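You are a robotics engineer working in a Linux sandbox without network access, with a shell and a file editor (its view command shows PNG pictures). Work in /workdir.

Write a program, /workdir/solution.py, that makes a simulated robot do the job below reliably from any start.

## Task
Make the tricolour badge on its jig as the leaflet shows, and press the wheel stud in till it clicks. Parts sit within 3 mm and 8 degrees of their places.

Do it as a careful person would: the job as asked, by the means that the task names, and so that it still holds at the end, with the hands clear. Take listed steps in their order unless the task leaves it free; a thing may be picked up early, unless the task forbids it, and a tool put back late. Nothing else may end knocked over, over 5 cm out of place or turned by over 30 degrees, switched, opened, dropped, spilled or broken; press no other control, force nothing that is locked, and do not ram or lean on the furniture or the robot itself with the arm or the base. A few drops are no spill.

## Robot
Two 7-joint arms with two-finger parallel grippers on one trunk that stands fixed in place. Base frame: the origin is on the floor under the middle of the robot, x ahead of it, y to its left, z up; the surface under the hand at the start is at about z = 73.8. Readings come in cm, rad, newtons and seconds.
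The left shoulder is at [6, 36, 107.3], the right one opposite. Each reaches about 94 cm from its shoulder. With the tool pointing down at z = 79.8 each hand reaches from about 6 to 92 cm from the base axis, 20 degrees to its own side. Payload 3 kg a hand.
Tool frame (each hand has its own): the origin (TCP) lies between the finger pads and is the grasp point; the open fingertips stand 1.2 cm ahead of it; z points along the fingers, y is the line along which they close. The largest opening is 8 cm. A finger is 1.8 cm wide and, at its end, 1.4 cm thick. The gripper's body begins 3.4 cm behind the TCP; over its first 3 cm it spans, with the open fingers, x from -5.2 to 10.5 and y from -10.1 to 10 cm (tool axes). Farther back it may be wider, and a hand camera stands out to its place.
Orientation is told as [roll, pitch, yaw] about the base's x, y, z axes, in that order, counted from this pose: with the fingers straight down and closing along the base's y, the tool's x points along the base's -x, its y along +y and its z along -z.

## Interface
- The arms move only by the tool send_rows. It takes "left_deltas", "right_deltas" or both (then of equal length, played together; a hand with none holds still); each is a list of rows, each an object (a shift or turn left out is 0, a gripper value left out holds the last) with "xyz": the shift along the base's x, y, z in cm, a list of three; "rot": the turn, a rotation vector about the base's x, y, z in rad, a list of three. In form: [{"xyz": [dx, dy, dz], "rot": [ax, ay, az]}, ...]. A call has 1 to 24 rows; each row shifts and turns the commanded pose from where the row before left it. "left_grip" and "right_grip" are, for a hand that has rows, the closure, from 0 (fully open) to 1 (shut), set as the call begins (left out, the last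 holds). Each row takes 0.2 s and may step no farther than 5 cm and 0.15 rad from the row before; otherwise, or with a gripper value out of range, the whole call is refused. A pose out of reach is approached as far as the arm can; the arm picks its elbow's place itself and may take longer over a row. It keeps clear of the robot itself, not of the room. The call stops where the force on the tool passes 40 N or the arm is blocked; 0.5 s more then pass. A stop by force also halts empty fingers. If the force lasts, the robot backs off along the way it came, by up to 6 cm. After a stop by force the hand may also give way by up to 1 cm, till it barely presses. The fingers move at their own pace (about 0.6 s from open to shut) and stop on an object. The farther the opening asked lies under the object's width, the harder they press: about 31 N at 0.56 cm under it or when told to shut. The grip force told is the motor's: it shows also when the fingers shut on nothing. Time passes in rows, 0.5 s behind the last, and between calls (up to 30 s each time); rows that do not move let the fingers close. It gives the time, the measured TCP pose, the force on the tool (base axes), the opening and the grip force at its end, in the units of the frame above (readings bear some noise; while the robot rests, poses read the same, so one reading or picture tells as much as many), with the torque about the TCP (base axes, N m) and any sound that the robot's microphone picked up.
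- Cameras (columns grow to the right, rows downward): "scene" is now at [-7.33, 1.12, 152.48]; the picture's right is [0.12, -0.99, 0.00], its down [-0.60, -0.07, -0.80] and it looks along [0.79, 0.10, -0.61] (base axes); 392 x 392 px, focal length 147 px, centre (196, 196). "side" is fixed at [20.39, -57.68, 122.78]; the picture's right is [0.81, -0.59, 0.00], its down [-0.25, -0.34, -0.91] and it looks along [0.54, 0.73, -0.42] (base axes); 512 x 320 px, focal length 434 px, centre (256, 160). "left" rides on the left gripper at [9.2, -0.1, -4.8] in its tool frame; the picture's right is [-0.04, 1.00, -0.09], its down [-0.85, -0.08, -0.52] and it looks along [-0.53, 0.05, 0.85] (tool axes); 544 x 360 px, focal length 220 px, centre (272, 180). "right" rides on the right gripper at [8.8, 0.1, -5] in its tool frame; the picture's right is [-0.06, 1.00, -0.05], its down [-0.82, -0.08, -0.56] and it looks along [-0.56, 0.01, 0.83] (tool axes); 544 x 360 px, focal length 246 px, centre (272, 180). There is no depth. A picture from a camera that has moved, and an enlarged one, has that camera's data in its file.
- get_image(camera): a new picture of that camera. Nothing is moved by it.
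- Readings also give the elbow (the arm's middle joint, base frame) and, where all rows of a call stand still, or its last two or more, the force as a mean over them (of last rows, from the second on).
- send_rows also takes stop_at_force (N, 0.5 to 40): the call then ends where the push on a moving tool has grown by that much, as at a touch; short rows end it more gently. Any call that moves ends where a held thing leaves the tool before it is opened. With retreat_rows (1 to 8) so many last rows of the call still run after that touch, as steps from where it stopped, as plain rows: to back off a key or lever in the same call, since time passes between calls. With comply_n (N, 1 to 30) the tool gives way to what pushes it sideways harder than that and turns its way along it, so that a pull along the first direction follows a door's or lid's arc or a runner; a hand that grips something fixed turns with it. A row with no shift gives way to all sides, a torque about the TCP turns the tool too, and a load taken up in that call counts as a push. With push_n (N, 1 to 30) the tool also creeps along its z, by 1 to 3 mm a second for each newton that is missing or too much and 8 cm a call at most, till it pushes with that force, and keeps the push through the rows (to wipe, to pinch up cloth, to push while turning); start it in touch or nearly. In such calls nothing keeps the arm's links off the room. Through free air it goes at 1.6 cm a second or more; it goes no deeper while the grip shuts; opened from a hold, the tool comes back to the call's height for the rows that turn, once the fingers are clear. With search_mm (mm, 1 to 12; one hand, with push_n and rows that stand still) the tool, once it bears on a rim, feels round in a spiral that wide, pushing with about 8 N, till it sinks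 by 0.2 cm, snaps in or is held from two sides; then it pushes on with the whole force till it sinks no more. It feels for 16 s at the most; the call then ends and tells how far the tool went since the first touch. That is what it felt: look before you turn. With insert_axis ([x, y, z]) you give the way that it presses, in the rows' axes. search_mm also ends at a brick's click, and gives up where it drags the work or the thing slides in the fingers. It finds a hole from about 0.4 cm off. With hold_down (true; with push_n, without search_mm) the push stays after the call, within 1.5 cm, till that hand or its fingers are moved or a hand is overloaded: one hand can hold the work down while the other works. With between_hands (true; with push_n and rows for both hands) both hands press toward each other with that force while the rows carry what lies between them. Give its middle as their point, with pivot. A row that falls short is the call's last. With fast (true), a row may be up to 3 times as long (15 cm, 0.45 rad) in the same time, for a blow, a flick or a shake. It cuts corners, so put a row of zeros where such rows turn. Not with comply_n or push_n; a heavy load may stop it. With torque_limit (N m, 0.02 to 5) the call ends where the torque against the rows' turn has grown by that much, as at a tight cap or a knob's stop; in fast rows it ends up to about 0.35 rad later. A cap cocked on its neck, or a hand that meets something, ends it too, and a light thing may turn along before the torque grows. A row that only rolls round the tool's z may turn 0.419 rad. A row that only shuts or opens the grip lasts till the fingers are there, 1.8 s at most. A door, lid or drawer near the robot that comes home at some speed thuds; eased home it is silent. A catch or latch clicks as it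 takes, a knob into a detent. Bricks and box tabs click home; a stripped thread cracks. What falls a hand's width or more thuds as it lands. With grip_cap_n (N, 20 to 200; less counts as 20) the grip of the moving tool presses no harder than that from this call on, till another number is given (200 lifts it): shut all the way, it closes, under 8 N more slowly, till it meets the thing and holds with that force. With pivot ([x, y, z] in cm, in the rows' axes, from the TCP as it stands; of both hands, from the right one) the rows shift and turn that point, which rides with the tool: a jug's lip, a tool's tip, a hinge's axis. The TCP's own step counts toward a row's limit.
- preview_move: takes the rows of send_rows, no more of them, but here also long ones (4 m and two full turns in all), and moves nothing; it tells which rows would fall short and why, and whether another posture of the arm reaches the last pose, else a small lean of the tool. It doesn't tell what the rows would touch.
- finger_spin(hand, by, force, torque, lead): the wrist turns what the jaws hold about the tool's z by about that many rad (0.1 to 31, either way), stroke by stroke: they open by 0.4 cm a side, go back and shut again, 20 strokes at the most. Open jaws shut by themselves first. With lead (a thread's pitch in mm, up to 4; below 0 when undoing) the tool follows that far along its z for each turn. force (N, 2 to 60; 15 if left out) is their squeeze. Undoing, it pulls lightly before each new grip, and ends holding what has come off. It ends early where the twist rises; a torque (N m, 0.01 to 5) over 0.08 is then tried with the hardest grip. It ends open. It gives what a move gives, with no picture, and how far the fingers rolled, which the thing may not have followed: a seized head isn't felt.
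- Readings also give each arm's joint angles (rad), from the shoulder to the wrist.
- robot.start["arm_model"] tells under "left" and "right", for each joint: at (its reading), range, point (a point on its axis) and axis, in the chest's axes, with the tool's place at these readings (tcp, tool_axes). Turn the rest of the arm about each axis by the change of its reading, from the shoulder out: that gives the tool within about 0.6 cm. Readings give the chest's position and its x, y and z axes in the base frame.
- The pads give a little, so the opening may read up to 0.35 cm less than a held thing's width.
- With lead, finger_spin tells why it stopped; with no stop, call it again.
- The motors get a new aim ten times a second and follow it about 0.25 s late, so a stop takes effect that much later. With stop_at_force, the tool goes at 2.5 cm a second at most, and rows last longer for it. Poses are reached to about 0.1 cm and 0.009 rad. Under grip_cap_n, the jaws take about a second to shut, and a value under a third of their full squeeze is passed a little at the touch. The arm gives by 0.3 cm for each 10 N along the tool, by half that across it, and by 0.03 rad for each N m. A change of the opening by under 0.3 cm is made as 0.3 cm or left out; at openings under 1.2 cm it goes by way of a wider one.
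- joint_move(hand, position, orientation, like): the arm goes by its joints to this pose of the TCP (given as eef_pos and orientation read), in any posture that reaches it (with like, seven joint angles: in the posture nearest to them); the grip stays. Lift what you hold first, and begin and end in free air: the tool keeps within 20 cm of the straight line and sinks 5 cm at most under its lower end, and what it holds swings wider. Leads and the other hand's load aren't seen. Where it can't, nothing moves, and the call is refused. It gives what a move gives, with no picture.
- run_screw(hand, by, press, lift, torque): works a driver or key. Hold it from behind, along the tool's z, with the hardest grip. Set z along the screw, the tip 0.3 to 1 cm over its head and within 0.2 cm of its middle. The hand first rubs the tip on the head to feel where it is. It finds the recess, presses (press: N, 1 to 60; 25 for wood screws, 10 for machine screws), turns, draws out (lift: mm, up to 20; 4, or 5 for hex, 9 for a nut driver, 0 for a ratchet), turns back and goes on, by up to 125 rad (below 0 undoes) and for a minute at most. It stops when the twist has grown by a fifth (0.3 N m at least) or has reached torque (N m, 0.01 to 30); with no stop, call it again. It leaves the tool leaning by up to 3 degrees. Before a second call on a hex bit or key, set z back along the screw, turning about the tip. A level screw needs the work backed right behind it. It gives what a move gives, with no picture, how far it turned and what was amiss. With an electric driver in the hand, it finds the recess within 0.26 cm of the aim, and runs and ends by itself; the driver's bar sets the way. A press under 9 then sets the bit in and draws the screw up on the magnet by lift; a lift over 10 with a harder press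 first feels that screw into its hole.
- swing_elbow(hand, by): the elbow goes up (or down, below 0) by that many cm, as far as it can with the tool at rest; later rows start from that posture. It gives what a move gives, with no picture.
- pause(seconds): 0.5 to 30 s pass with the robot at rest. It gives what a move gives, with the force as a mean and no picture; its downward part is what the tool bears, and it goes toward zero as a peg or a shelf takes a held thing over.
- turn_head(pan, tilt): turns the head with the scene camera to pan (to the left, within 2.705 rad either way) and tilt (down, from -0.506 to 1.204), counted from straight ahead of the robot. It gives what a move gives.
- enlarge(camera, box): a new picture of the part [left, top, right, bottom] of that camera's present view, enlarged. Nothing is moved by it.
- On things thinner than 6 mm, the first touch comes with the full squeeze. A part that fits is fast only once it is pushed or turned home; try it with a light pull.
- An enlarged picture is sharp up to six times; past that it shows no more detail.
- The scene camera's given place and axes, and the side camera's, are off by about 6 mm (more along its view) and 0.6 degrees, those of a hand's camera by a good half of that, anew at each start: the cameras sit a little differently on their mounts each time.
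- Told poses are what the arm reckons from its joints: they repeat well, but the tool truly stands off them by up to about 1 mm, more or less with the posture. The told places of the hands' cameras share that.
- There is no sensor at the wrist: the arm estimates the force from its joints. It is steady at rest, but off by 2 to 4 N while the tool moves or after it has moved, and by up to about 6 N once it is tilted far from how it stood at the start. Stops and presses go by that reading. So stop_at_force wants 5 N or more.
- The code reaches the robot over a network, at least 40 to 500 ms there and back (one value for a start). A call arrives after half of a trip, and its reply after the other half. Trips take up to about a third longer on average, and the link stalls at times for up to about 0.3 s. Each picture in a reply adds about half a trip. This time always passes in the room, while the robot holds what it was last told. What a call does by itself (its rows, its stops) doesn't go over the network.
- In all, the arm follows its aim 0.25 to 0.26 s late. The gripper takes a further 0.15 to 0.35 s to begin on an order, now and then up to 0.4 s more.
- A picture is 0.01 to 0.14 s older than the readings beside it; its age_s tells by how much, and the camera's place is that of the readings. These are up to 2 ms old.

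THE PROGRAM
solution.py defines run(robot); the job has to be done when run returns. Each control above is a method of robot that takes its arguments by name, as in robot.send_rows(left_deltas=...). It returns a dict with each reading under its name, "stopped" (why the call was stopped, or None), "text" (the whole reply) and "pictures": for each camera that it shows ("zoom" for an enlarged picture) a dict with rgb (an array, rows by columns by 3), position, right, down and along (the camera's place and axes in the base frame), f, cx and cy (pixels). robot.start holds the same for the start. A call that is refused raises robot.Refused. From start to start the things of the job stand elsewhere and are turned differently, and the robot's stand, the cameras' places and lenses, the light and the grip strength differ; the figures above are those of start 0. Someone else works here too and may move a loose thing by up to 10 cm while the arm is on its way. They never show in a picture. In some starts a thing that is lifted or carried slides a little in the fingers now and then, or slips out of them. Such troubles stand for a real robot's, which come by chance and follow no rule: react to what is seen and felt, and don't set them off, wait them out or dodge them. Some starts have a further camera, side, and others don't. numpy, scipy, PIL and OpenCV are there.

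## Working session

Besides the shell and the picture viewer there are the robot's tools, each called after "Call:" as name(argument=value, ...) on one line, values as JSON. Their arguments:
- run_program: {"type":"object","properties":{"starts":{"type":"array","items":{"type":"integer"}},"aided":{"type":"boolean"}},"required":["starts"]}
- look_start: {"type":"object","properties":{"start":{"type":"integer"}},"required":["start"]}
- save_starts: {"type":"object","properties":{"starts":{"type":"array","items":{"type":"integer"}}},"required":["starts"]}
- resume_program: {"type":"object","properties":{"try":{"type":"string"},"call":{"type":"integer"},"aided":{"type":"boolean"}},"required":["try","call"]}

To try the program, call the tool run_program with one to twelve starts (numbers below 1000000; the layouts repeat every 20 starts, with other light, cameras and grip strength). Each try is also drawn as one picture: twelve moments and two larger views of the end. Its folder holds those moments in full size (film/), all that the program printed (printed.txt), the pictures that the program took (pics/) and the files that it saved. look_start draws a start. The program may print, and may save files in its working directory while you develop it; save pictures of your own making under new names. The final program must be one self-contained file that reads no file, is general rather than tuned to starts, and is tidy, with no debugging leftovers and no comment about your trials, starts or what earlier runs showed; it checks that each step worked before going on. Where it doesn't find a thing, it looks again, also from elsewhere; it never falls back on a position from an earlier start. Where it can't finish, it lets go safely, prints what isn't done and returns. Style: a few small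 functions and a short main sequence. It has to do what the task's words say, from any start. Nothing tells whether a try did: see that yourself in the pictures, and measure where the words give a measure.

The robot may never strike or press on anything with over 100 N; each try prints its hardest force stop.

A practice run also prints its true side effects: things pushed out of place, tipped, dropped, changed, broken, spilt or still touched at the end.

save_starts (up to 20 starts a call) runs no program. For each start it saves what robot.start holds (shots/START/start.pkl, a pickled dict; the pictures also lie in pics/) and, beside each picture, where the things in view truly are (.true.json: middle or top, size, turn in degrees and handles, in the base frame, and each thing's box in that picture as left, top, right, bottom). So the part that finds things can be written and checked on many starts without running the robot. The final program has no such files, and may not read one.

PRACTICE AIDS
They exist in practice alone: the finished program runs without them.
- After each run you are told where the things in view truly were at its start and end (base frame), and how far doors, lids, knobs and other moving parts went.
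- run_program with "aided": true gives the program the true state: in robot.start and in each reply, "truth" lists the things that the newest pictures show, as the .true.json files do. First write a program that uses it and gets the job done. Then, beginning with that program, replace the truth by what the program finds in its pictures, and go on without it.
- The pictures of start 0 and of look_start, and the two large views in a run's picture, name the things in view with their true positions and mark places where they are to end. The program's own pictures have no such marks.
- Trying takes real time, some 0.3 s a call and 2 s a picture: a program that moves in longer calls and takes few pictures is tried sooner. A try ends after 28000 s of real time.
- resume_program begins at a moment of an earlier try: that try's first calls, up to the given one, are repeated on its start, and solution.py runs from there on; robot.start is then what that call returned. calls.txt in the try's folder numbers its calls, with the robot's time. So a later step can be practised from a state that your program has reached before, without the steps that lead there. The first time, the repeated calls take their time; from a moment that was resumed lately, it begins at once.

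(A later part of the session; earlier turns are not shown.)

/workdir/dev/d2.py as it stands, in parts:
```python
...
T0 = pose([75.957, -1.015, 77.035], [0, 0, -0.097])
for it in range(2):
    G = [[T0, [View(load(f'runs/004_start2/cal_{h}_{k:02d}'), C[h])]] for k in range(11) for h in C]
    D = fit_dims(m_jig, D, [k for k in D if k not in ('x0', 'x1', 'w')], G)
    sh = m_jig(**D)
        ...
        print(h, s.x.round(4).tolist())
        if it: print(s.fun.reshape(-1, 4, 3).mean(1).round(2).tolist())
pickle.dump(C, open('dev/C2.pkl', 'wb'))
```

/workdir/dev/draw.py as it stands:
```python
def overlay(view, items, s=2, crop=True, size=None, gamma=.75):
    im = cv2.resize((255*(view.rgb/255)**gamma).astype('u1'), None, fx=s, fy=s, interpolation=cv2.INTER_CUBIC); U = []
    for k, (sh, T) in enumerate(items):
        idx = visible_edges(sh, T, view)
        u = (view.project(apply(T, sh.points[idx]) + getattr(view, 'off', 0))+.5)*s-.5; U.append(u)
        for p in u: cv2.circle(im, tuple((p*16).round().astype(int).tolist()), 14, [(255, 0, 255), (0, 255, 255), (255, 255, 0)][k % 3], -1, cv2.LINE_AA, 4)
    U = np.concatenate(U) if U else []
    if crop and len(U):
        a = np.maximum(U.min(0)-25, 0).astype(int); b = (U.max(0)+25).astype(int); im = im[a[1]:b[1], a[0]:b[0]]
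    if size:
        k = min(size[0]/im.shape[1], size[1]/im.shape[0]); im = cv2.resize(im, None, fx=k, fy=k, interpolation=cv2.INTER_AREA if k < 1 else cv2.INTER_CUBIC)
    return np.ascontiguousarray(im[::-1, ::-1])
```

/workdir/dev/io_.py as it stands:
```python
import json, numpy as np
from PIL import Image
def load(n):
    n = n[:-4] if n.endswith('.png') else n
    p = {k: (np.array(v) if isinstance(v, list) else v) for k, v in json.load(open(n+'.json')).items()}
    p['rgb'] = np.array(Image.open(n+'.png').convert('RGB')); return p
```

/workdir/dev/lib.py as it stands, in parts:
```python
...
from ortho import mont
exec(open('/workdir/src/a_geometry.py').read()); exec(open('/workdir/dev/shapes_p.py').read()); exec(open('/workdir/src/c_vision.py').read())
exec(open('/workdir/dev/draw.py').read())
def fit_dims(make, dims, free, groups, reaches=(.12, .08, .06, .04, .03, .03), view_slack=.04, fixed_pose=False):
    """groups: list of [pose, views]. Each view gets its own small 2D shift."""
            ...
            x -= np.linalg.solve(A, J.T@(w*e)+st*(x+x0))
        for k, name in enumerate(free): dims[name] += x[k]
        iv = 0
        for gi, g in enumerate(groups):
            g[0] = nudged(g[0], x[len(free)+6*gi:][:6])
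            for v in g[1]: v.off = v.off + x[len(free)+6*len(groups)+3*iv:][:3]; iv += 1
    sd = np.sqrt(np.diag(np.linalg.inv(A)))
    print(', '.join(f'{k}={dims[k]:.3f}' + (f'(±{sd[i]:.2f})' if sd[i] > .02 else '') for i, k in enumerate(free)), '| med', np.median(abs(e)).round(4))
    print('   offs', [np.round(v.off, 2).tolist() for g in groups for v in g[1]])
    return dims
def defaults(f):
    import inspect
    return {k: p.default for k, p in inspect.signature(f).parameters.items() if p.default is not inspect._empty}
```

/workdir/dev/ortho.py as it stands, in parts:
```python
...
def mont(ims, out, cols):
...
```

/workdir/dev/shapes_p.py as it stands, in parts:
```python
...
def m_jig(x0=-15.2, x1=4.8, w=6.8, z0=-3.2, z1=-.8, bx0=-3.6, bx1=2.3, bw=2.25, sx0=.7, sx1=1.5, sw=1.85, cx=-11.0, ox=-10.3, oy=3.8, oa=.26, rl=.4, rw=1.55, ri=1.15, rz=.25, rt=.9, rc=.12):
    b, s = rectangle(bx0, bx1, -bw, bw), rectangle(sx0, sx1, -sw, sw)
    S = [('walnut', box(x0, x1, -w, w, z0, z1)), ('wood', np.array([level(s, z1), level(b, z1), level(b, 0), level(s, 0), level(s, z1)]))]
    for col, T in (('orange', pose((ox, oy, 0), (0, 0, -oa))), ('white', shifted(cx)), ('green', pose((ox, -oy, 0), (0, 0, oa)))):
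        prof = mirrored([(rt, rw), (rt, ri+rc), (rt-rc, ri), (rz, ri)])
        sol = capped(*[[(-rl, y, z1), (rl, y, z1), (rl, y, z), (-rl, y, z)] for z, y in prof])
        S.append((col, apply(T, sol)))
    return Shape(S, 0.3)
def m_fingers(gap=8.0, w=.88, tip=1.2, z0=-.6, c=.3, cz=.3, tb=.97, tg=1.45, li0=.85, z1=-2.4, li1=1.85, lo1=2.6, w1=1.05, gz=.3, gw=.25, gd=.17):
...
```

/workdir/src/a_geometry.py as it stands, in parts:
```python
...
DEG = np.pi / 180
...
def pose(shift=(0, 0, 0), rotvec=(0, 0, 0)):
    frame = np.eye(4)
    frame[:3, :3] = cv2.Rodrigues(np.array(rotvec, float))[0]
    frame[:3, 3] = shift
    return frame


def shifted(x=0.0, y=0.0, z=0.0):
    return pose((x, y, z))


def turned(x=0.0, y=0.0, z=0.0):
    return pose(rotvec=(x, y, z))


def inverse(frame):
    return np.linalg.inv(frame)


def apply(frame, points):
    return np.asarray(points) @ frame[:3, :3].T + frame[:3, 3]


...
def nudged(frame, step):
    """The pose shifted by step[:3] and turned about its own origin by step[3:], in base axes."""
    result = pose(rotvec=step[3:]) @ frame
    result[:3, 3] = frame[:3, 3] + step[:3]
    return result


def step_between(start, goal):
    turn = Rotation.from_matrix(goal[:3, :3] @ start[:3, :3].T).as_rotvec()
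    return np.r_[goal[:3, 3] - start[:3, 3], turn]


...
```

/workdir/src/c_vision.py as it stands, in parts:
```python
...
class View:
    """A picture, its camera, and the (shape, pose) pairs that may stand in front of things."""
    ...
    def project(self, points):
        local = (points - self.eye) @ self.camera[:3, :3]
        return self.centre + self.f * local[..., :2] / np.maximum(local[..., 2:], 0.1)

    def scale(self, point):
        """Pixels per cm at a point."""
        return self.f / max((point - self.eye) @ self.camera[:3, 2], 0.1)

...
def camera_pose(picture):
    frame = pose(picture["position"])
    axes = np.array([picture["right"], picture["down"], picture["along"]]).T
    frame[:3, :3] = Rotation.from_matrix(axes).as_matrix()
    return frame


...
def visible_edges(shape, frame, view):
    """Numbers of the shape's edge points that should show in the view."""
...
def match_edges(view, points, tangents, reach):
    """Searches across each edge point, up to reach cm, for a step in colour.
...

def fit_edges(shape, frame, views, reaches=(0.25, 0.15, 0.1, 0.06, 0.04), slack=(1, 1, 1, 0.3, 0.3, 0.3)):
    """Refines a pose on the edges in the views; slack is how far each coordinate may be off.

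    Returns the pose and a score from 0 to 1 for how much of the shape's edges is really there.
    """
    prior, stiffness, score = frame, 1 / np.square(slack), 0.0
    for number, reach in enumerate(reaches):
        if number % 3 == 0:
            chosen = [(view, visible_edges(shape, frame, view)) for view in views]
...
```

```bash
cd /workdir; sed -i 's/^C = .*/C = dict(right=pose([.32,.127,-.05],[0,.005,0]), left=pose([.09,-.1,-.1],[-.005,-.003,-.002]))/; s/^T0 = .*/T0 = pose([75.9, -1.015, 77.35], [0, 0, -0.1]); D.update(z0=-3.5, rt=.8, oa=.244)/; s/range(2):/range(3):/; s/if it: print/if it==2: print/' dev/d2.py; sed -i "s/^    print('   offs'/    if len(groups) < nv: print('   offs'/" dev/lib.py; python3 dev/d2.py
```

```text
z0=-2.719(±0.10), z1=-0.791, bx0=-3.610, bx1=2.359, bw=2.282, sx0=0.745, sx1=1.536, sw=1.875, cx=-11.069, ox=-10.337, oy=3.766, oa=0.246, rl=0.398, rw=1.522, ri=1.229, rz=0.235, rt=0.808, rc=-0.000 | med 0.0106
right [0.2944, 0.1561, -0.1645, -0.002, 0.0067, 0.0006, 0.0091, -0.0472, 0.0587, -0.0029, -0.0007, 0.0009]
left [0.0787, -0.1146, -0.1392, -0.0069, -0.0018, -0.0048, -0.0221, 0.0868, 0.0264, -0.0051, -0.0011, 0.0016]
z0=-2.440(±0.09), z1=-0.796, bx0=-3.615, bx1=2.352, bw=2.281, sx0=0.739, sx1=1.530, sw=1.874, cx=-11.073, ox=-10.342, oy=3.765, oa=0.246, rl=0.398, rw=1.522, ri=1.229, rz=0.231, rt=0.804, rc=0.000 | med 0.0105
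right [0.2883, 0.1599, -0.1637, -0.0019, 0.007, 0.0003, 0.0153, -0.0473, 0.0604, -0.0028, -0.0005, 0.0012]
left [0.0844, -0.1173, -0.1327, -0.0069, -0.0022, -0.004, -0.0155, 0.0824, 0.0217, -0.0047, -0.0003, 0.0006]
z0=-2.379(±0.08), z1=-0.798, bx0=-3.615, bx1=2.350, bw=2.281, sx0=0.737, sx1=1.528, sw=1.874, cx=-11.074, ox=-10.342, oy=3.764, oa=0.246, rl=0.398, rw=1.522, ri=1.229, rz=0.228, rt=0.801, rc=0.000 | med 0.0104
right [0.2853, 0.1617, -0.1605, -0.0018, 0.0071, 0.0003, 0.017, -0.0476, 0.0605, -0.0028, -0.0004, 0.0013]
[[-0.02, 0.01, 0.02], [0.03, 0.01, -0.05], [0.02, 0.03, -0.05], [-0.02, -0.02, -0.02], [0.03, 0.0, -0.02], [-0.03, 0.04, -0.03], [-0.0, 0.01, -0.08], [-0.0, 0.0, 0.01], [-0.0, -0.01, 0.01], [-0.04, 0.0, -0.03], [-0.0, -0.01, -0.03], [-0.02, 0.11, 0.01], [0.01, 0.01, 0.15], [-0.04, -0.03, 0.05], [0.05, -0.04, 0.08], [0.02, 0.03, -0.04], [0.1, -0.01, -0.0], [-0.08, -0.01, -0.03], [0.03, -0.39, 0.17]]
left [0.0836, -0.1189, -0.1317, -0.007, -0.0022, -0.0039, -0.0145, 0.0821, 0.024, -0.0047, -0.0003, 0.0005]
[[-0.02, -0.0, 0.03], [0.01, 0.01, -0.02], [0.06, -0.0, -0.02], [-0.01, 0.02, 0.01], [-0.0, -0.01, -0.02], [-0.01, 0.02, 0.0], [-0.02, -0.01, -0.04], [0.02, -0.0, 0.02], [-0.02, 0.0, 0.06], [-0.01, -0.01, -0.0], [0.01, -0.02, -0.01]]
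```

```bash
cd /workdir; sed -i "s/('x0', 'x1', 'w')/('cx', 'z0', 'ri', 'rc')/; s/oa=.244)/oa=.244, ri=1.1, rc=.12)/" dev/d2.py; python3 dev/d2.py | tail -5
cat > dev/d3.py <<'EOF'
exec(open('/workdir/dev/lib.py').read())
import pickle
C = pickle.load(open('dev/C2.pkl', 'rb'))
e = 'runs/004_start2/'; d = 'runs/003_start2/'
DOWN = turned(y=np.pi)
def tool(p, rpy): return pose(p, Rotation.from_euler('xyz', rpy).as_rotvec()) @ DOWN
D = defaults(m_fingers); D['gap'] = 2.38
G = [[tool([50,-5,100], r), [View(load(d+f'fing_{k}'), C['left'])]] for k, r in enumerate(([0,0,0],[0,0,1.57],[0,-1.2,1.57]))]
for g in G:
    T = g[0]; g[0], sc = fit_edges(m_fingers(**D), g[0], g[1], (.4,.3,.2,.1,.05), (.2,.003,.2,.01,.01,.01)); print(step_between(T, g[0]).round(3), sc)
free = [k for k in D if k not in ('gz', 'gw', 'gd', 'tip')]
D = fit_dims(m_fingers, D, free, G, fixed_pose=True)
ims = [overlay(g[1][0], [(m_fingers(**D), g[0])], size=(620, 400)) for g in G]
st = pickle.load(open('shots/2/start.pkl', 'rb')); D['gap'] = 8
for h in C:
    cam = inverse(tool(st[h+'_eef_pos'], st[h+'_orientation'])) @ camera_pose(st['pictures'][h])
    v = View(load(e+'own_'+h), C[h]); T = v.camera @ inverse(C[h]) @ inverse(cam)
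    T2, sc = fit_edges(m_fingers(**D), T, [v], slack=(1,1,1,.003,.003,.003)); print(h, step_between(T, T2).round(3), sc, st['pictures'][h]['f'])
    ims.append(overlay(v, [(m_fingers(**D), T2)], size=(930, 400), s=3))
mont(ims, '/tmp/a.png', 3)
EOF
python3 dev/d3.py
```

```text
x0=-15.056, x1=4.743(±0.03), w=6.766, z1=-0.846, bx0=-3.628, bx1=2.282(±0.03), bw=2.258, sx0=0.684(±0.02), sx1=1.468(±0.02), sw=1.857, ox=-10.275, oy=3.728, oa=0.244, rl=0.393, rw=1.508, rz=0.185, rt=0.772 | med 0.0087
right [0.2552, 0.2122, 0.0601, 0.0017, 0.0085, -0.0006, 0.0218, -0.0477, 0.0612, -0.0005, 0.0029, 0.0024]
[[-0.01, 0.01, 0.0], [0.06, 0.01, -0.05], [-0.03, 0.04, -0.02], [-0.02, -0.01, 0.01], [0.02, -0.02, 0.02], [-0.03, 0.05, 0.01], [-0.01, 0.02, 0.01], [0.0, 0.03, 0.03], [0.0, -0.0, -0.01], [-0.04, 0.0, 0.01], [-0.01, -0.02, 0.0], [0.02, 0.03, -0.09], [0.0, -0.01, 0.07], [-0.02, -0.03, -0.01], [0.03, -0.02, 0.04], [0.14, 0.04, -0.06], [0.04, 0.0, 0.0], [-0.03, -0.02, -0.05], [-0.06, -0.5, 0.24]]
left [0.0922, -0.1144, 0.092, -0.0053, -0.0033, 0.0001, -0.0123, 0.0635, 0.0385, 0.0016, 0.0027, -0.0041]
[[-0.01, -0.0, -0.02], [0.05, 0.0, -0.05], [0.02, -0.0, 0.02], [-0.02, 0.03, 0.01], [-0.0, -0.0, -0.01], [-0.02, 0.01, 0.03], [-0.03, -0.01, -0.02], [0.02, -0.01, 0.02], [-0.02, 0.0, 0.01], [0.0, -0.0, 0.02], [0.01, -0.01, -0.0]]
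[ 0.016  0.     0.036 -0.001 -0.004 -0.002] 0.7360480880063394
[ 0.041 -0.     0.082  0.     0.001  0.003] 0.4827204340725636
[-0.046 -0.     0.035  0.003 -0.002  0.   ] 0.5403039325370784
gap=2.392, w=0.897, z0=-0.572, c=0.237(±0.02), cz=0.340(±0.03), tb=0.949, tg=1.440, li0=0.783, z1=-2.233(±0.03), li1=1.759, lo1=2.547, w1=1.047 | med 0.0087
right [ 0.008 -0.036  0.092  0.    -0.     0.   ] 0.5577297821253091 253.9
left [-0.049 -0.01   0.191  0.    -0.    -0.   ] 0.5739544019998258 255.7
```

View /tmp/a.png

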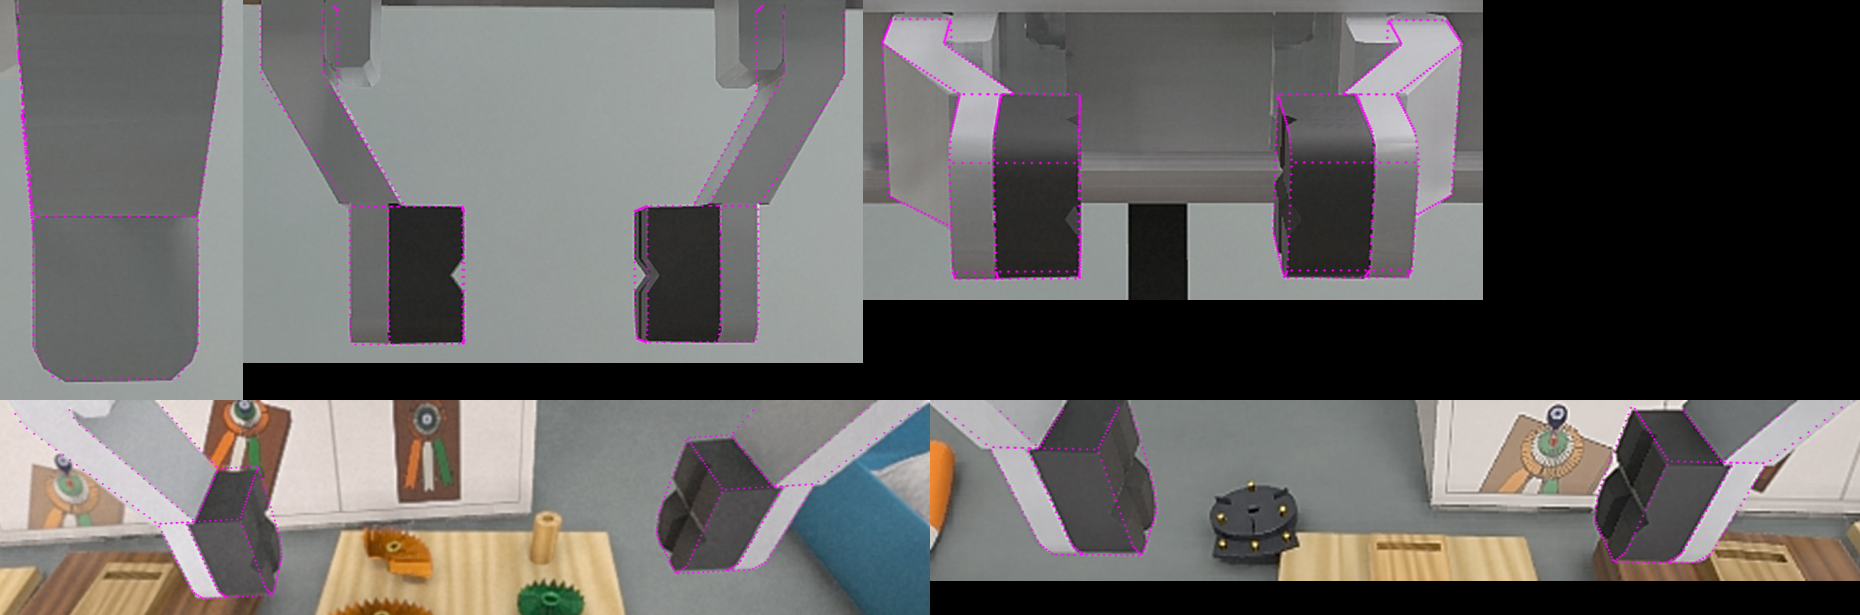

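```bash
cd /workdir; python3 - <<'EOF'
s = open('src/c_vision.py').read()
s = s[:s.index('def fit_edges')] + '''def fit_edges(terms, slack, reaches):
    """Finds the numbers x that best lay shapes on the edges in their views.

    Each term is (shape, view, place), where place(x) is the shape's pose; slack tells how far each
    number may be off 0. Also returns a score from 0 to 1 for how much of the edges is really there.
    """
    x, stiffness, score = np.zeros(len(slack)), 1 / np.square(slack), 0.0
    for number, reach in enumerate(reaches):
        if number % 3 == 0:
            shown = [visible_edges(shape, place(x), view) for shape, view, place in terms]
        rows = [edge_equations(*term, index, x, reach) for term, index in zip(terms, shown) if len(index) > 10]
        if not rows:
            return x, 0.0
        error, jacobian, weight, pixel = (np.concatenate(column) for column in zip(*rows))
        for _ in range(6):
            trust = weight / (1 + (error / np.maximum(reach / 3, pixel / 2)) ** 2) / 0.1 ** 2
            normal = jacobian.T @ (trust[:, None] * jacobian) + np.diag(stiffness)
            step = -np.linalg.solve(normal, jacobian.T @ (trust * error) + stiffness * x)
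            x, error = x + step, error + jacobian @ step
        score = np.mean(weight * np.exp(-(error / np.maximum(0.03, pixel)) ** 2))
    return x, score


def edge_equations(shape, view, place, index, x, reach):
    """Per edge point: its misfit in cm, how that changes with x, its weight, and a pixel's size."""
    frame, points = place(x), shape.points[index]
    found, across, weight = match_edges(view, apply(frame, points), shape.tangents[index] @ frame[:3, :3].T, reach)
    pixel = np.full(len(points), 1 / view.scale(apply(frame, points.mean(0))))

    def misfit(trial):
        return ((view.project(apply(place(trial), points)) - found) * across).sum(1) * pixel

    error = misfit(x)
    return error, np.stack([misfit(x + step) - error for step in 1e-4 * np.eye(len(x))], 1) / 1e-4, weight, pixel


def fit_pose(shape, frame, views, reaches=(0.25, 0.15, 0.1, 0.06, 0.04), slack=(1, 1, 1, 0.3, 0.3, 0.3)):
    x, score = fit_edges([(shape, view, lambda x: nudged(frame, x)) for view in views], slack, reaches)
    return nudged(frame, x), score


'''
open('src/c_vision.py', 'w').write(s)
EOF
cat > dev/d4.py <<'EOF'
exec(open('/workdir/dev/lib.py').read())
import pickle
e = 'runs/004_start2/'; d = 'runs/003_start2/'
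DOWN = turned(y=np.pi)
def tool(p, rpy): return pose(p, Rotation.from_euler('xyz', rpy).as_rotvec()) @ DOWN
FD = dict(w=0.897, z0=-0.572, c=0.237, cz=0.340, tb=0.949, tg=1.440, li0=0.783, z1=-2.233, li1=1.759, lo1=2.547, w1=1.047)
JD = dict(x0=-15.056, x1=4.743, w=6.766, z1=-0.846, bx0=-3.628, bx1=2.282, bw=2.258, sx0=0.684, sx1=1.468, sw=1.857, ox=-10.275, oy=3.728, oa=0.244, rl=0.393, rw=1.508, rz=0.185, rt=0.772, cx=-11., z0=-3.5, ri=1.1, rc=.12)
st = pickle.load(open('shots/2/start.pkl', 'rb'))
T0 = pose([75.9, -1.015, 77.38], [0, 0, -0.1])
C = pickle.load(open('dev/C2.pkl', 'rb'))
for it in range(3):
  G = []; ks = []
  for h in ('right', 'left'):
    cam = inverse(tool(st[h+'_eef_pos'], st[h+'_orientation'])) @ camera_pose(st['pictures'][h])
    names = [e+f'cal_{h}_{k:02d}' for k in range(11)] + ([d+f'{n}_{k}' for k in range(4) for n in ('block', 'rest')] + [e+'own_right'] if h == 'right' else [])
    vs = [View(load(n), C[h]) for n in names]
    seen = lambda v, x: v.camera @ inverse(pose(x[:3], x[3:6])) @ inverse(v.camera)
    terms = [(m_jig(**JD), v, lambda x, v=v: seen(v, x) @ nudged(T0, x[6:12]) @ np.diag([1+x[12]]*3+[1])) for v in vs]
    v = View(load(e+'own_'+h), C[h]); T = v.camera @ inverse(C[h]) @ inverse(cam)
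    terms += [(m_fingers(**FD), v, lambda x, v=v: seen(v, x) @ T)]*10
    x, sc = fit_edges(terms, [.3]*3+[.01]*3+[1]*3+[.01]*3+[.01], (.25,.2,.15,.15,.15,.15))
    C[h] = C[h] @ pose(x[:3], x[3:6]); ks.append(x[12])
    print(h, step_between(np.eye(4), C[h]).round(4), x[6:].round(4), sc)
    G.append([nudged(T0, x[6:12]), [View(load(n), C[h]) for n in names]])
  JD = {k: v*(1+np.mean(ks)) if k != 'oa' else v for k, v in JD.items()}
  JD = fit_dims(m_jig, JD, [k for k in JD if k not in ('cx', 'ri', 'rc')], G)
pickle.dump(C, open('dev/C2b.pkl', 'wb'))
EOF
python3 dev/d4.py
```

```text
right [ 0.3546  0.1503  0.148  -0.      0.0037  0.002 ] [-0.0089 -0.054   0.0125 -0.0013  0.0036 -0.0022 -0.0039] 0.5690665211923813
left [ 0.0773 -0.1639  0.2796 -0.0053 -0.002  -0.0026] [-0.0318  0.0759 -0.0528  0.002   0.0034 -0.0014 -0.0058] 0.6171500213218414
x0=-14.996, x1=4.734, w=6.745, z1=-0.853, bx0=-3.611, bx1=2.279, bw=2.248, sx0=0.686, sx1=1.469, sw=1.847, ox=-10.226, oy=3.710, oa=0.244, rl=0.391, rw=1.502, rz=0.203, rt=0.779, z0=-3.300(±0.03) | med 0.0097
   offs [[-0.01, 0.02, 0.0], [0.03, 0.01, -0.01], [-0.02, 0.01, 0.0], [-0.02, -0.0, 0.0], [0.01, -0.03, 0.01], [-0.02, 0.04, 0.01], [-0.0, 0.02, 0.02], [0.0, 0.01, 0.03], [0.01, 0.01, -0.01], [-0.02, 0.01, 0.0], [0.01, -0.01, 0.0], [-0.0, -0.03, -0.02], [-0.0, -0.01, -0.01], [-0.0, 0.0, 0.0], [0.02, -0.02, 0.01], [-0.0, 0.02, 0.01], [0.02, -0.01, 0.01], [-0.01, -0.01, -0.03], [0.01, -0.02, -0.04], [0.0, 0.01, 0.01], [0.0, -0.0, -0.03], [0.04, 0.01, 0.02], [0.02, 0.0, 0.03], [-0.01, 0.02, -0.0], [-0.02, -0.01, -0.02], [-0.03, 0.02, 0.01], [-0.01, -0.01, 0.01], [0.01, -0.0, 0.0], [-0.0, -0.0, -0.01], [-0.0, 0.0, -0.0], [0.0, -0.01, -0.02]]
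right [ 0.3534  0.1507  0.1493 -0.      0.0038  0.0019] [-0.0151 -0.0529  0.0111 -0.0012  0.0028 -0.0019  0.0002] 0.5686599380064828
left [ 0.0765 -0.163   0.2789 -0.0053 -0.002  -0.0026] [-0.0347  0.0773 -0.0629  0.0018  0.0031 -0.0014 -0.0012] 0.6185376252787868
x0=-14.991, x1=4.739, w=6.745, z1=-0.853, bx0=-3.606, bx1=2.284, bw=2.248, sx0=0.691, sx1=1.474, sw=1.847, ox=-10.220, oy=3.710, oa=0.244, rl=0.391, rw=1.502, rz=0.204, rt=0.780, z0=-3.292(±0.03) | med 0.0097
   offs [[-0.01, 0.02, 0.0], [0.03, 0.01, -0.01], [-0.02, 0.01, 0.0], [-0.02, -0.0, 0.0], [0.01, -0.03, 0.01], [-0.02, 0.04, 0.01], [-0.0, 0.02, 0.02], [0.0, 0.01, 0.03], [0.01, 0.01, -0.01], [-0.02, 0.01, 0.0], [0.01, -0.01, 0.0], [-0.0, -0.03, -0.03], [-0.0, -0.01, -0.01], [-0.0, 0.0, 0.0], [0.02, -0.02, 0.01], [-0.0, 0.02, 0.01], [0.02, -0.01, 0.01], [-0.01, -0.01, -0.03], [0.01, -0.02, -0.04], [0.0, 0.01, 0.01], [-0.0, -0.0, -0.03], [0.04, 0.01, 0.02], [0.02, 0.0, 0.03], [-0.01, 0.02, -0.0], [-0.01, -0.01, -0.02], [-0.03, 0.02, 0.01], [-0.01, -0.01, 0.02], [0.01, -0.0, 0.0], [-0.01, -0.0, -0.01], [-0.0, 0.0, -0.0], [0.0, -0.01, -0.02]]
right [ 0.3531  0.1504  0.1496 -0.      0.0038  0.0019] [-0.0202 -0.0525  0.0109 -0.0012  0.0028 -0.0019  0.0002] 0.5691378769198165
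left [ 0.0763 -0.1629  0.2789 -0.0053 -0.002  -0.0026] [-0.0397  0.0779 -0.0633  0.0019  0.0031 -0.0013 -0.0011] 0.6188615233779315
x0=-14.986, x1=4.743, w=6.745, z1=-0.853, bx0=-3.601, bx1=2.289, bw=2.248, sx0=0.696, sx1=1.479, sw=1.847, ox=-10.215, oy=3.710, oa=0.244, rl=0.391, rw=1.502, rz=0.204, rt=0.780, z0=-3.292(±0.03) | med 0.0097
   offs [[-0.01, 0.02, 0.0], [0.03, 0.01, -0.01], [-0.02, 0.01, 0.0], [-0.02, -0.0, 0.0], [0.01, -0.03, 0.01], [-0.02, 0.04, 0.01], [-0.0, 0.02, 0.02], [0.0, 0.01, 0.03], [0.01, 0.01, -0.01], [-0.02, 0.01, 0.0], [0.01, -0.01, 0.0], [-0.0, -0.03, -0.03], [-0.0, -0.01, -0.01], [-0.0, 0.0, 0.0], [0.02, -0.02, 0.01], [-0.0, 0.02, 0.01], [0.02, -0.01, 0.01], [-0.01, -0.01, -0.03], [0.01, -0.02, -0.04], [0.0, 0.01, 0.01], [-0.0, -0.0, -0.03], [0.04, 0.01, 0.02], [0.02, 0.0, 0.03], [-0.01, 0.02, -0.0], [-0.01, -0.01, -0.02], [-0.03, 0.02, 0.01], [-0.01, -0.01, 0.02], [0.01, -0.0, 0.0], [-0.01, -0.0, -0.01], [-0.0, 0.0, -0.0], [0.0, -0.01, -0.02]]
```

```bash
cd /workdir; cat > dev/d5.py <<'EOF'
exec(open('/workdir/dev/lib.py').read())
import pickle, functools
C = pickle.load(open('dev/C2b.pkl', 'rb'))
e = 'runs/004_start2/'; d = 'runs/003_start2/'; g = 'runs/002_start2/'
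DOWN = turned(y=np.pi)
def tool(p, rpy): return pose(p, Rotation.from_euler('xyz', rpy).as_rotvec()) @ DOWN
FD = dict(w=0.897, z0=-0.572, c=0.237, cz=0.340, tb=0.949, tg=1.440, li0=0.783, z1=-2.233, li1=1.759, lo1=2.547, w1=1.047)
st = pickle.load(open('shots/2/start.pkl', 'rb'))
cam = {h: inverse(tool(st[h+'_eef_pos'], st[h+'_orientation'])) @ camera_pose(st['pictures'][h]) @ C[h] for h in C}
ims = []
def go(make, D, fixed, T, names, h, held=None, gap=0, extra=()):
    vs = [View(load(n), C[h]) for n in names]
    T, sc = fit_pose(make(**D), T, vs)
    G = [[T, vs]] + list(extra)
    if held:
        F = m_fingers(gap, **FD); o = 'left' if h == 'right' else 'right'; sg = 1 if h == 'right' else -1
        v = View(load(e+held+'_shut'), C[h]); tl = v.camera @ inverse(cam[h]); v.blockers = [(F, tl)]
        T1, sc = fit_pose(make(**D), T, [v]); G.append([T1, [v]]); rel = inverse(tl) @ T1
        print(held, 'in hand', step_between(DOWN, rel).round(3), sc, step_between(T, T1).round(3))
        for n, r in (('side', [0,0,1.57*sg]), ('side2', [0,0,0]), ('under1', [0,-.6,1.57*sg]), ('under2', [0,-1.3,1.57*sg])):
            tl = tool([52,-8*sg,105], r); v = View(load(e+held+'_'+n), C[o])
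            tl, _ = fit_pose(F, tl, [v], (.3,.2,.1,.05), (.1,.03,.1,.01,.01,.01)); v.blockers = [(F, tl)]
            T1, sc = fit_pose(make(**D), tl @ rel, [v], slack=(.1,.03,.1,.03,.03,.03)); G.append([T1, [v]])
    D = fit_dims(make, D, [k for k in D if k not in fixed], G)
    print('pose', step_between(np.eye(4), G[0][0]).round(3))
    ims.extend(overlay(gg[1][0], [(make(**D), gg[0])], size=(480, 300)) for gg in ([G[0]]+G[-4:-1] if held else [[G[0][0], [v]] for v in vs[:4]]))
mk = functools.partial(m_rosette, 'white', 28)
go(mk, defaults(m_rosette), (), pose([62.193, -29.31, 75.45], [0, 0, 0.03]), [d+f'large_{k}' for k in (1,0,3,2)], 'right', 'large', 5.41)
mk = functools.partial(m_rosette, 'green', 20)
go(mk, {**defaults(m_rosette), **dict(R=1.9, Rp=1.88, rh=.55, ri=.33, rf=.65)}, (), pose([73.885, -26.263, 75.9], [0, 0, 0.208]), [d+f'small_{k}' for k in (1,0,3,2)], 'right', 'small', 3.64)
go(m_fan, {**defaults(m_fan), 'R': 3.92, 'Rp': 3.9}, ('n',), pose([64.333, -15.528, 75.8], [0, 0, -0.11]), [d+f'fan_{k}' for k in (1,0,3,2)], 'right', 'fan', 2.92)
go(m_back, {**defaults(m_back), 'qh': .4}, ('tx0',), pose([83.941, 26.263, 74.75], [-0.072, 0.023, 0.112]), [d+f'back_{k}' for k in (1,0,2)]+[g+'badge_back_z'], 'left', 'back', 5.3)
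go(m_stud, defaults(m_stud), (), pose([61.309, -18.565, 75.15], [-0.073, -1.577, -0.155]), [d+f'stud_{k}' for k in (0,1,3,2)], 'right')
go(m_tail, defaults(m_tail), ('colour',), pose((67,16.8,75.7), (0,0,9*DEG)) @ shifted(4.7), [d+f'{n}_{k}' for k in (0,1,2) for n in ('tail', 'eye')], 'left', 'tail', 1.9)
mont(ims, '/tmp/a.png', 4)
EOF
python3 dev/d5.py
```

```text
large in hand [-0.121 -0.007  1.225 -0.009 -0.007 -0.026] 0.628880668219812 [ 0.146  0.011 -0.125  0.006 -0.012  0.004]
R=2.726, Rp=2.780(±0.30), zb=0.087, zv=0.084, H=0.698, Hp=0.707, rh=0.896, ri=0.694, rf=1.234, depth=0.561, ch=0.124, ci=0.080 | med 0.0046
   offs [[-0.0, 0.0, 0.01], [0.01, 0.01, 0.01], [-0.02, 0.0, -0.01], [0.01, -0.01, -0.0], [0.0, 0.0, -0.0], [0.0, -0.0, -0.0], [-0.0, -0.0, -0.0], [0.0, -0.0, -0.0], [0.0, 0.0, -0.0]]
pose [ 6.2175e+01 -2.9313e+01  7.5350e+01 -3.0000e-03 -1.0000e-03  2.7000e-02]
small in hand [-0.273 -0.029  1.343  0.002 -0.007 -0.199] 0.555710880332865 [ 0.233  0.098 -0.182 -0.006 -0.017 -0.008]
R=1.835, Rp=1.880(±0.30), zb=0.001, zv=0.081, H=0.698, Hp=0.704, rh=0.543, ri=0.343, rf=0.645, depth=0.552, ch=0.123, ci=0.082 | med 0.0036
   offs [[-0.0, 0.0, 0.01], [0.0, 0.02, 0.0], [-0.01, -0.01, -0.03], [0.01, -0.02, 0.02], [0.0, -0.0, 0.0], [0.0, 0.0, -0.0], [0.0, 0.0, 0.0], [-0.0, -0.0, -0.0], [-0.0, -0.0, -0.0]]
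pose [ 7.3891e+01 -2.6286e+01  7.5795e+01 -3.0000e-03 -0.0000e+00  2.0200e-01]
fan in hand [0.076 2.458 1.18  0.006 0.019 1.549] 0.5005072730013825 [-0.2   -0.099 -0.006 -0.018  0.012  0.034]
R=3.947, r=1.329, Rp=3.994, rp=1.338, ao=1.020, ai=0.967, apo=0.986, api=0.986, zb=0.089, zv=0.093, Hp=0.709, e=2.146, H=0.705, re=0.458, rh=0.271, zr=0.650(±0.30) | med 0.0035
   offs [[0.01, 0.02, 0.02], [-0.01, 0.02, -0.0], [-0.01, 0.0, -0.01], [0.01, -0.03, -0.0], [0.0, 0.0, -0.0], [0.0, -0.0, 0.0], [0.0, 0.0, 0.0], [0.0, -0.0, 0.0], [-0.0, -0.0, -0.0]]
pose [ 64.277 -15.567  75.7    -0.      0.     -0.11 ]
back in hand [ 0.373 -0.008  1.133  0.076  0.029 -0.003] 0.4931197133911191 [-0.104 -0.121  0.025  0.003  0.008 -0.004]
R=2.687, H=0.682, rc=0.441, rh=0.342, zc=0.595, ty0=2.328, tx1=-3.370, ty1=2.581, tx2=-3.972, ty2=0.808(±0.04), th=0.215, e=2.137, pr=0.218, pt=0.121, ph=0.565, pc=0.109, qx0=-3.423, qx1=-2.927, qy1=1.892, qh=0.464, bx0=0.750, bx1=1.456, by=1.799, bd=0.603, bc=0.123, r0=1.557, r1=2.616, rw=0.010, rz=0.410 | med 0.0061
   offs [[0.01, 0.01, 0.04], [-0.0, -0.03, -0.02], [0.02, 0.02, -0.01], [-0.02, -0.0, -0.01], [0.0, -0.0, -0.0], [-0.0, -0.0, 0.0], [0.0, 0.0, 0.0], [-0.0, 0.0, 0.0], [-0.0, 0.0, 0.0]]
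pose [ 8.3947e+01  2.6258e+01  7.4634e+01 -8.1000e-02  3.0000e-03  1.1200e-01]
R=1.206, H=0.805, c=0.102, r=0.289, L=2.602, tc=0.125(±0.03), rw=0.848 | med 0.004
   offs [[-0.0, 0.01, -0.0], [0.01, 0.01, 0.01], [-0.01, -0.01, -0.02], [0.0, -0.01, 0.01]]
pose [ 6.1315e+01 -1.8583e+01  7.5079e+01 -7.2000e-02 -1.5750e+00 -1.4300e-01]
tail in hand [-4.65e+00  3.30e-02  9.29e-01 -5.00e-03 -4.00e-03 -6.00e-03] 0.7520167999301592 [-0.043 -0.044 -0.073  0.008  0.001  0.015]
w=0.995, rn=0.557, xs=-1.805(±0.04), xn=-0.368(±0.11), wn=0.582(±0.03), L=9.961(±0.03), notch=8.965(±0.03), t=0.301, re=0.543, rh=0.268 | med 0.0027
   offs [[-0.02, -0.02, -0.02], [-0.0, -0.02, 0.0], [0.0, 0.02, 0.01], [0.01, 0.01, 0.02], [-0.01, 0.0, -0.02], [0.01, 0.0, 0.01], [0.0, 0.0, 0.0], [0.0, -0.0, -0.0], [-0.0, -0.0, -0.0], [0.0, -0.0, -0.0], [-0.0, -0.0, -0.0]]
pose [ 7.1694e+01  1.7694e+01  7.5687e+01 -2.0000e-03 -1.0000e-03  1.5300e-01]
```

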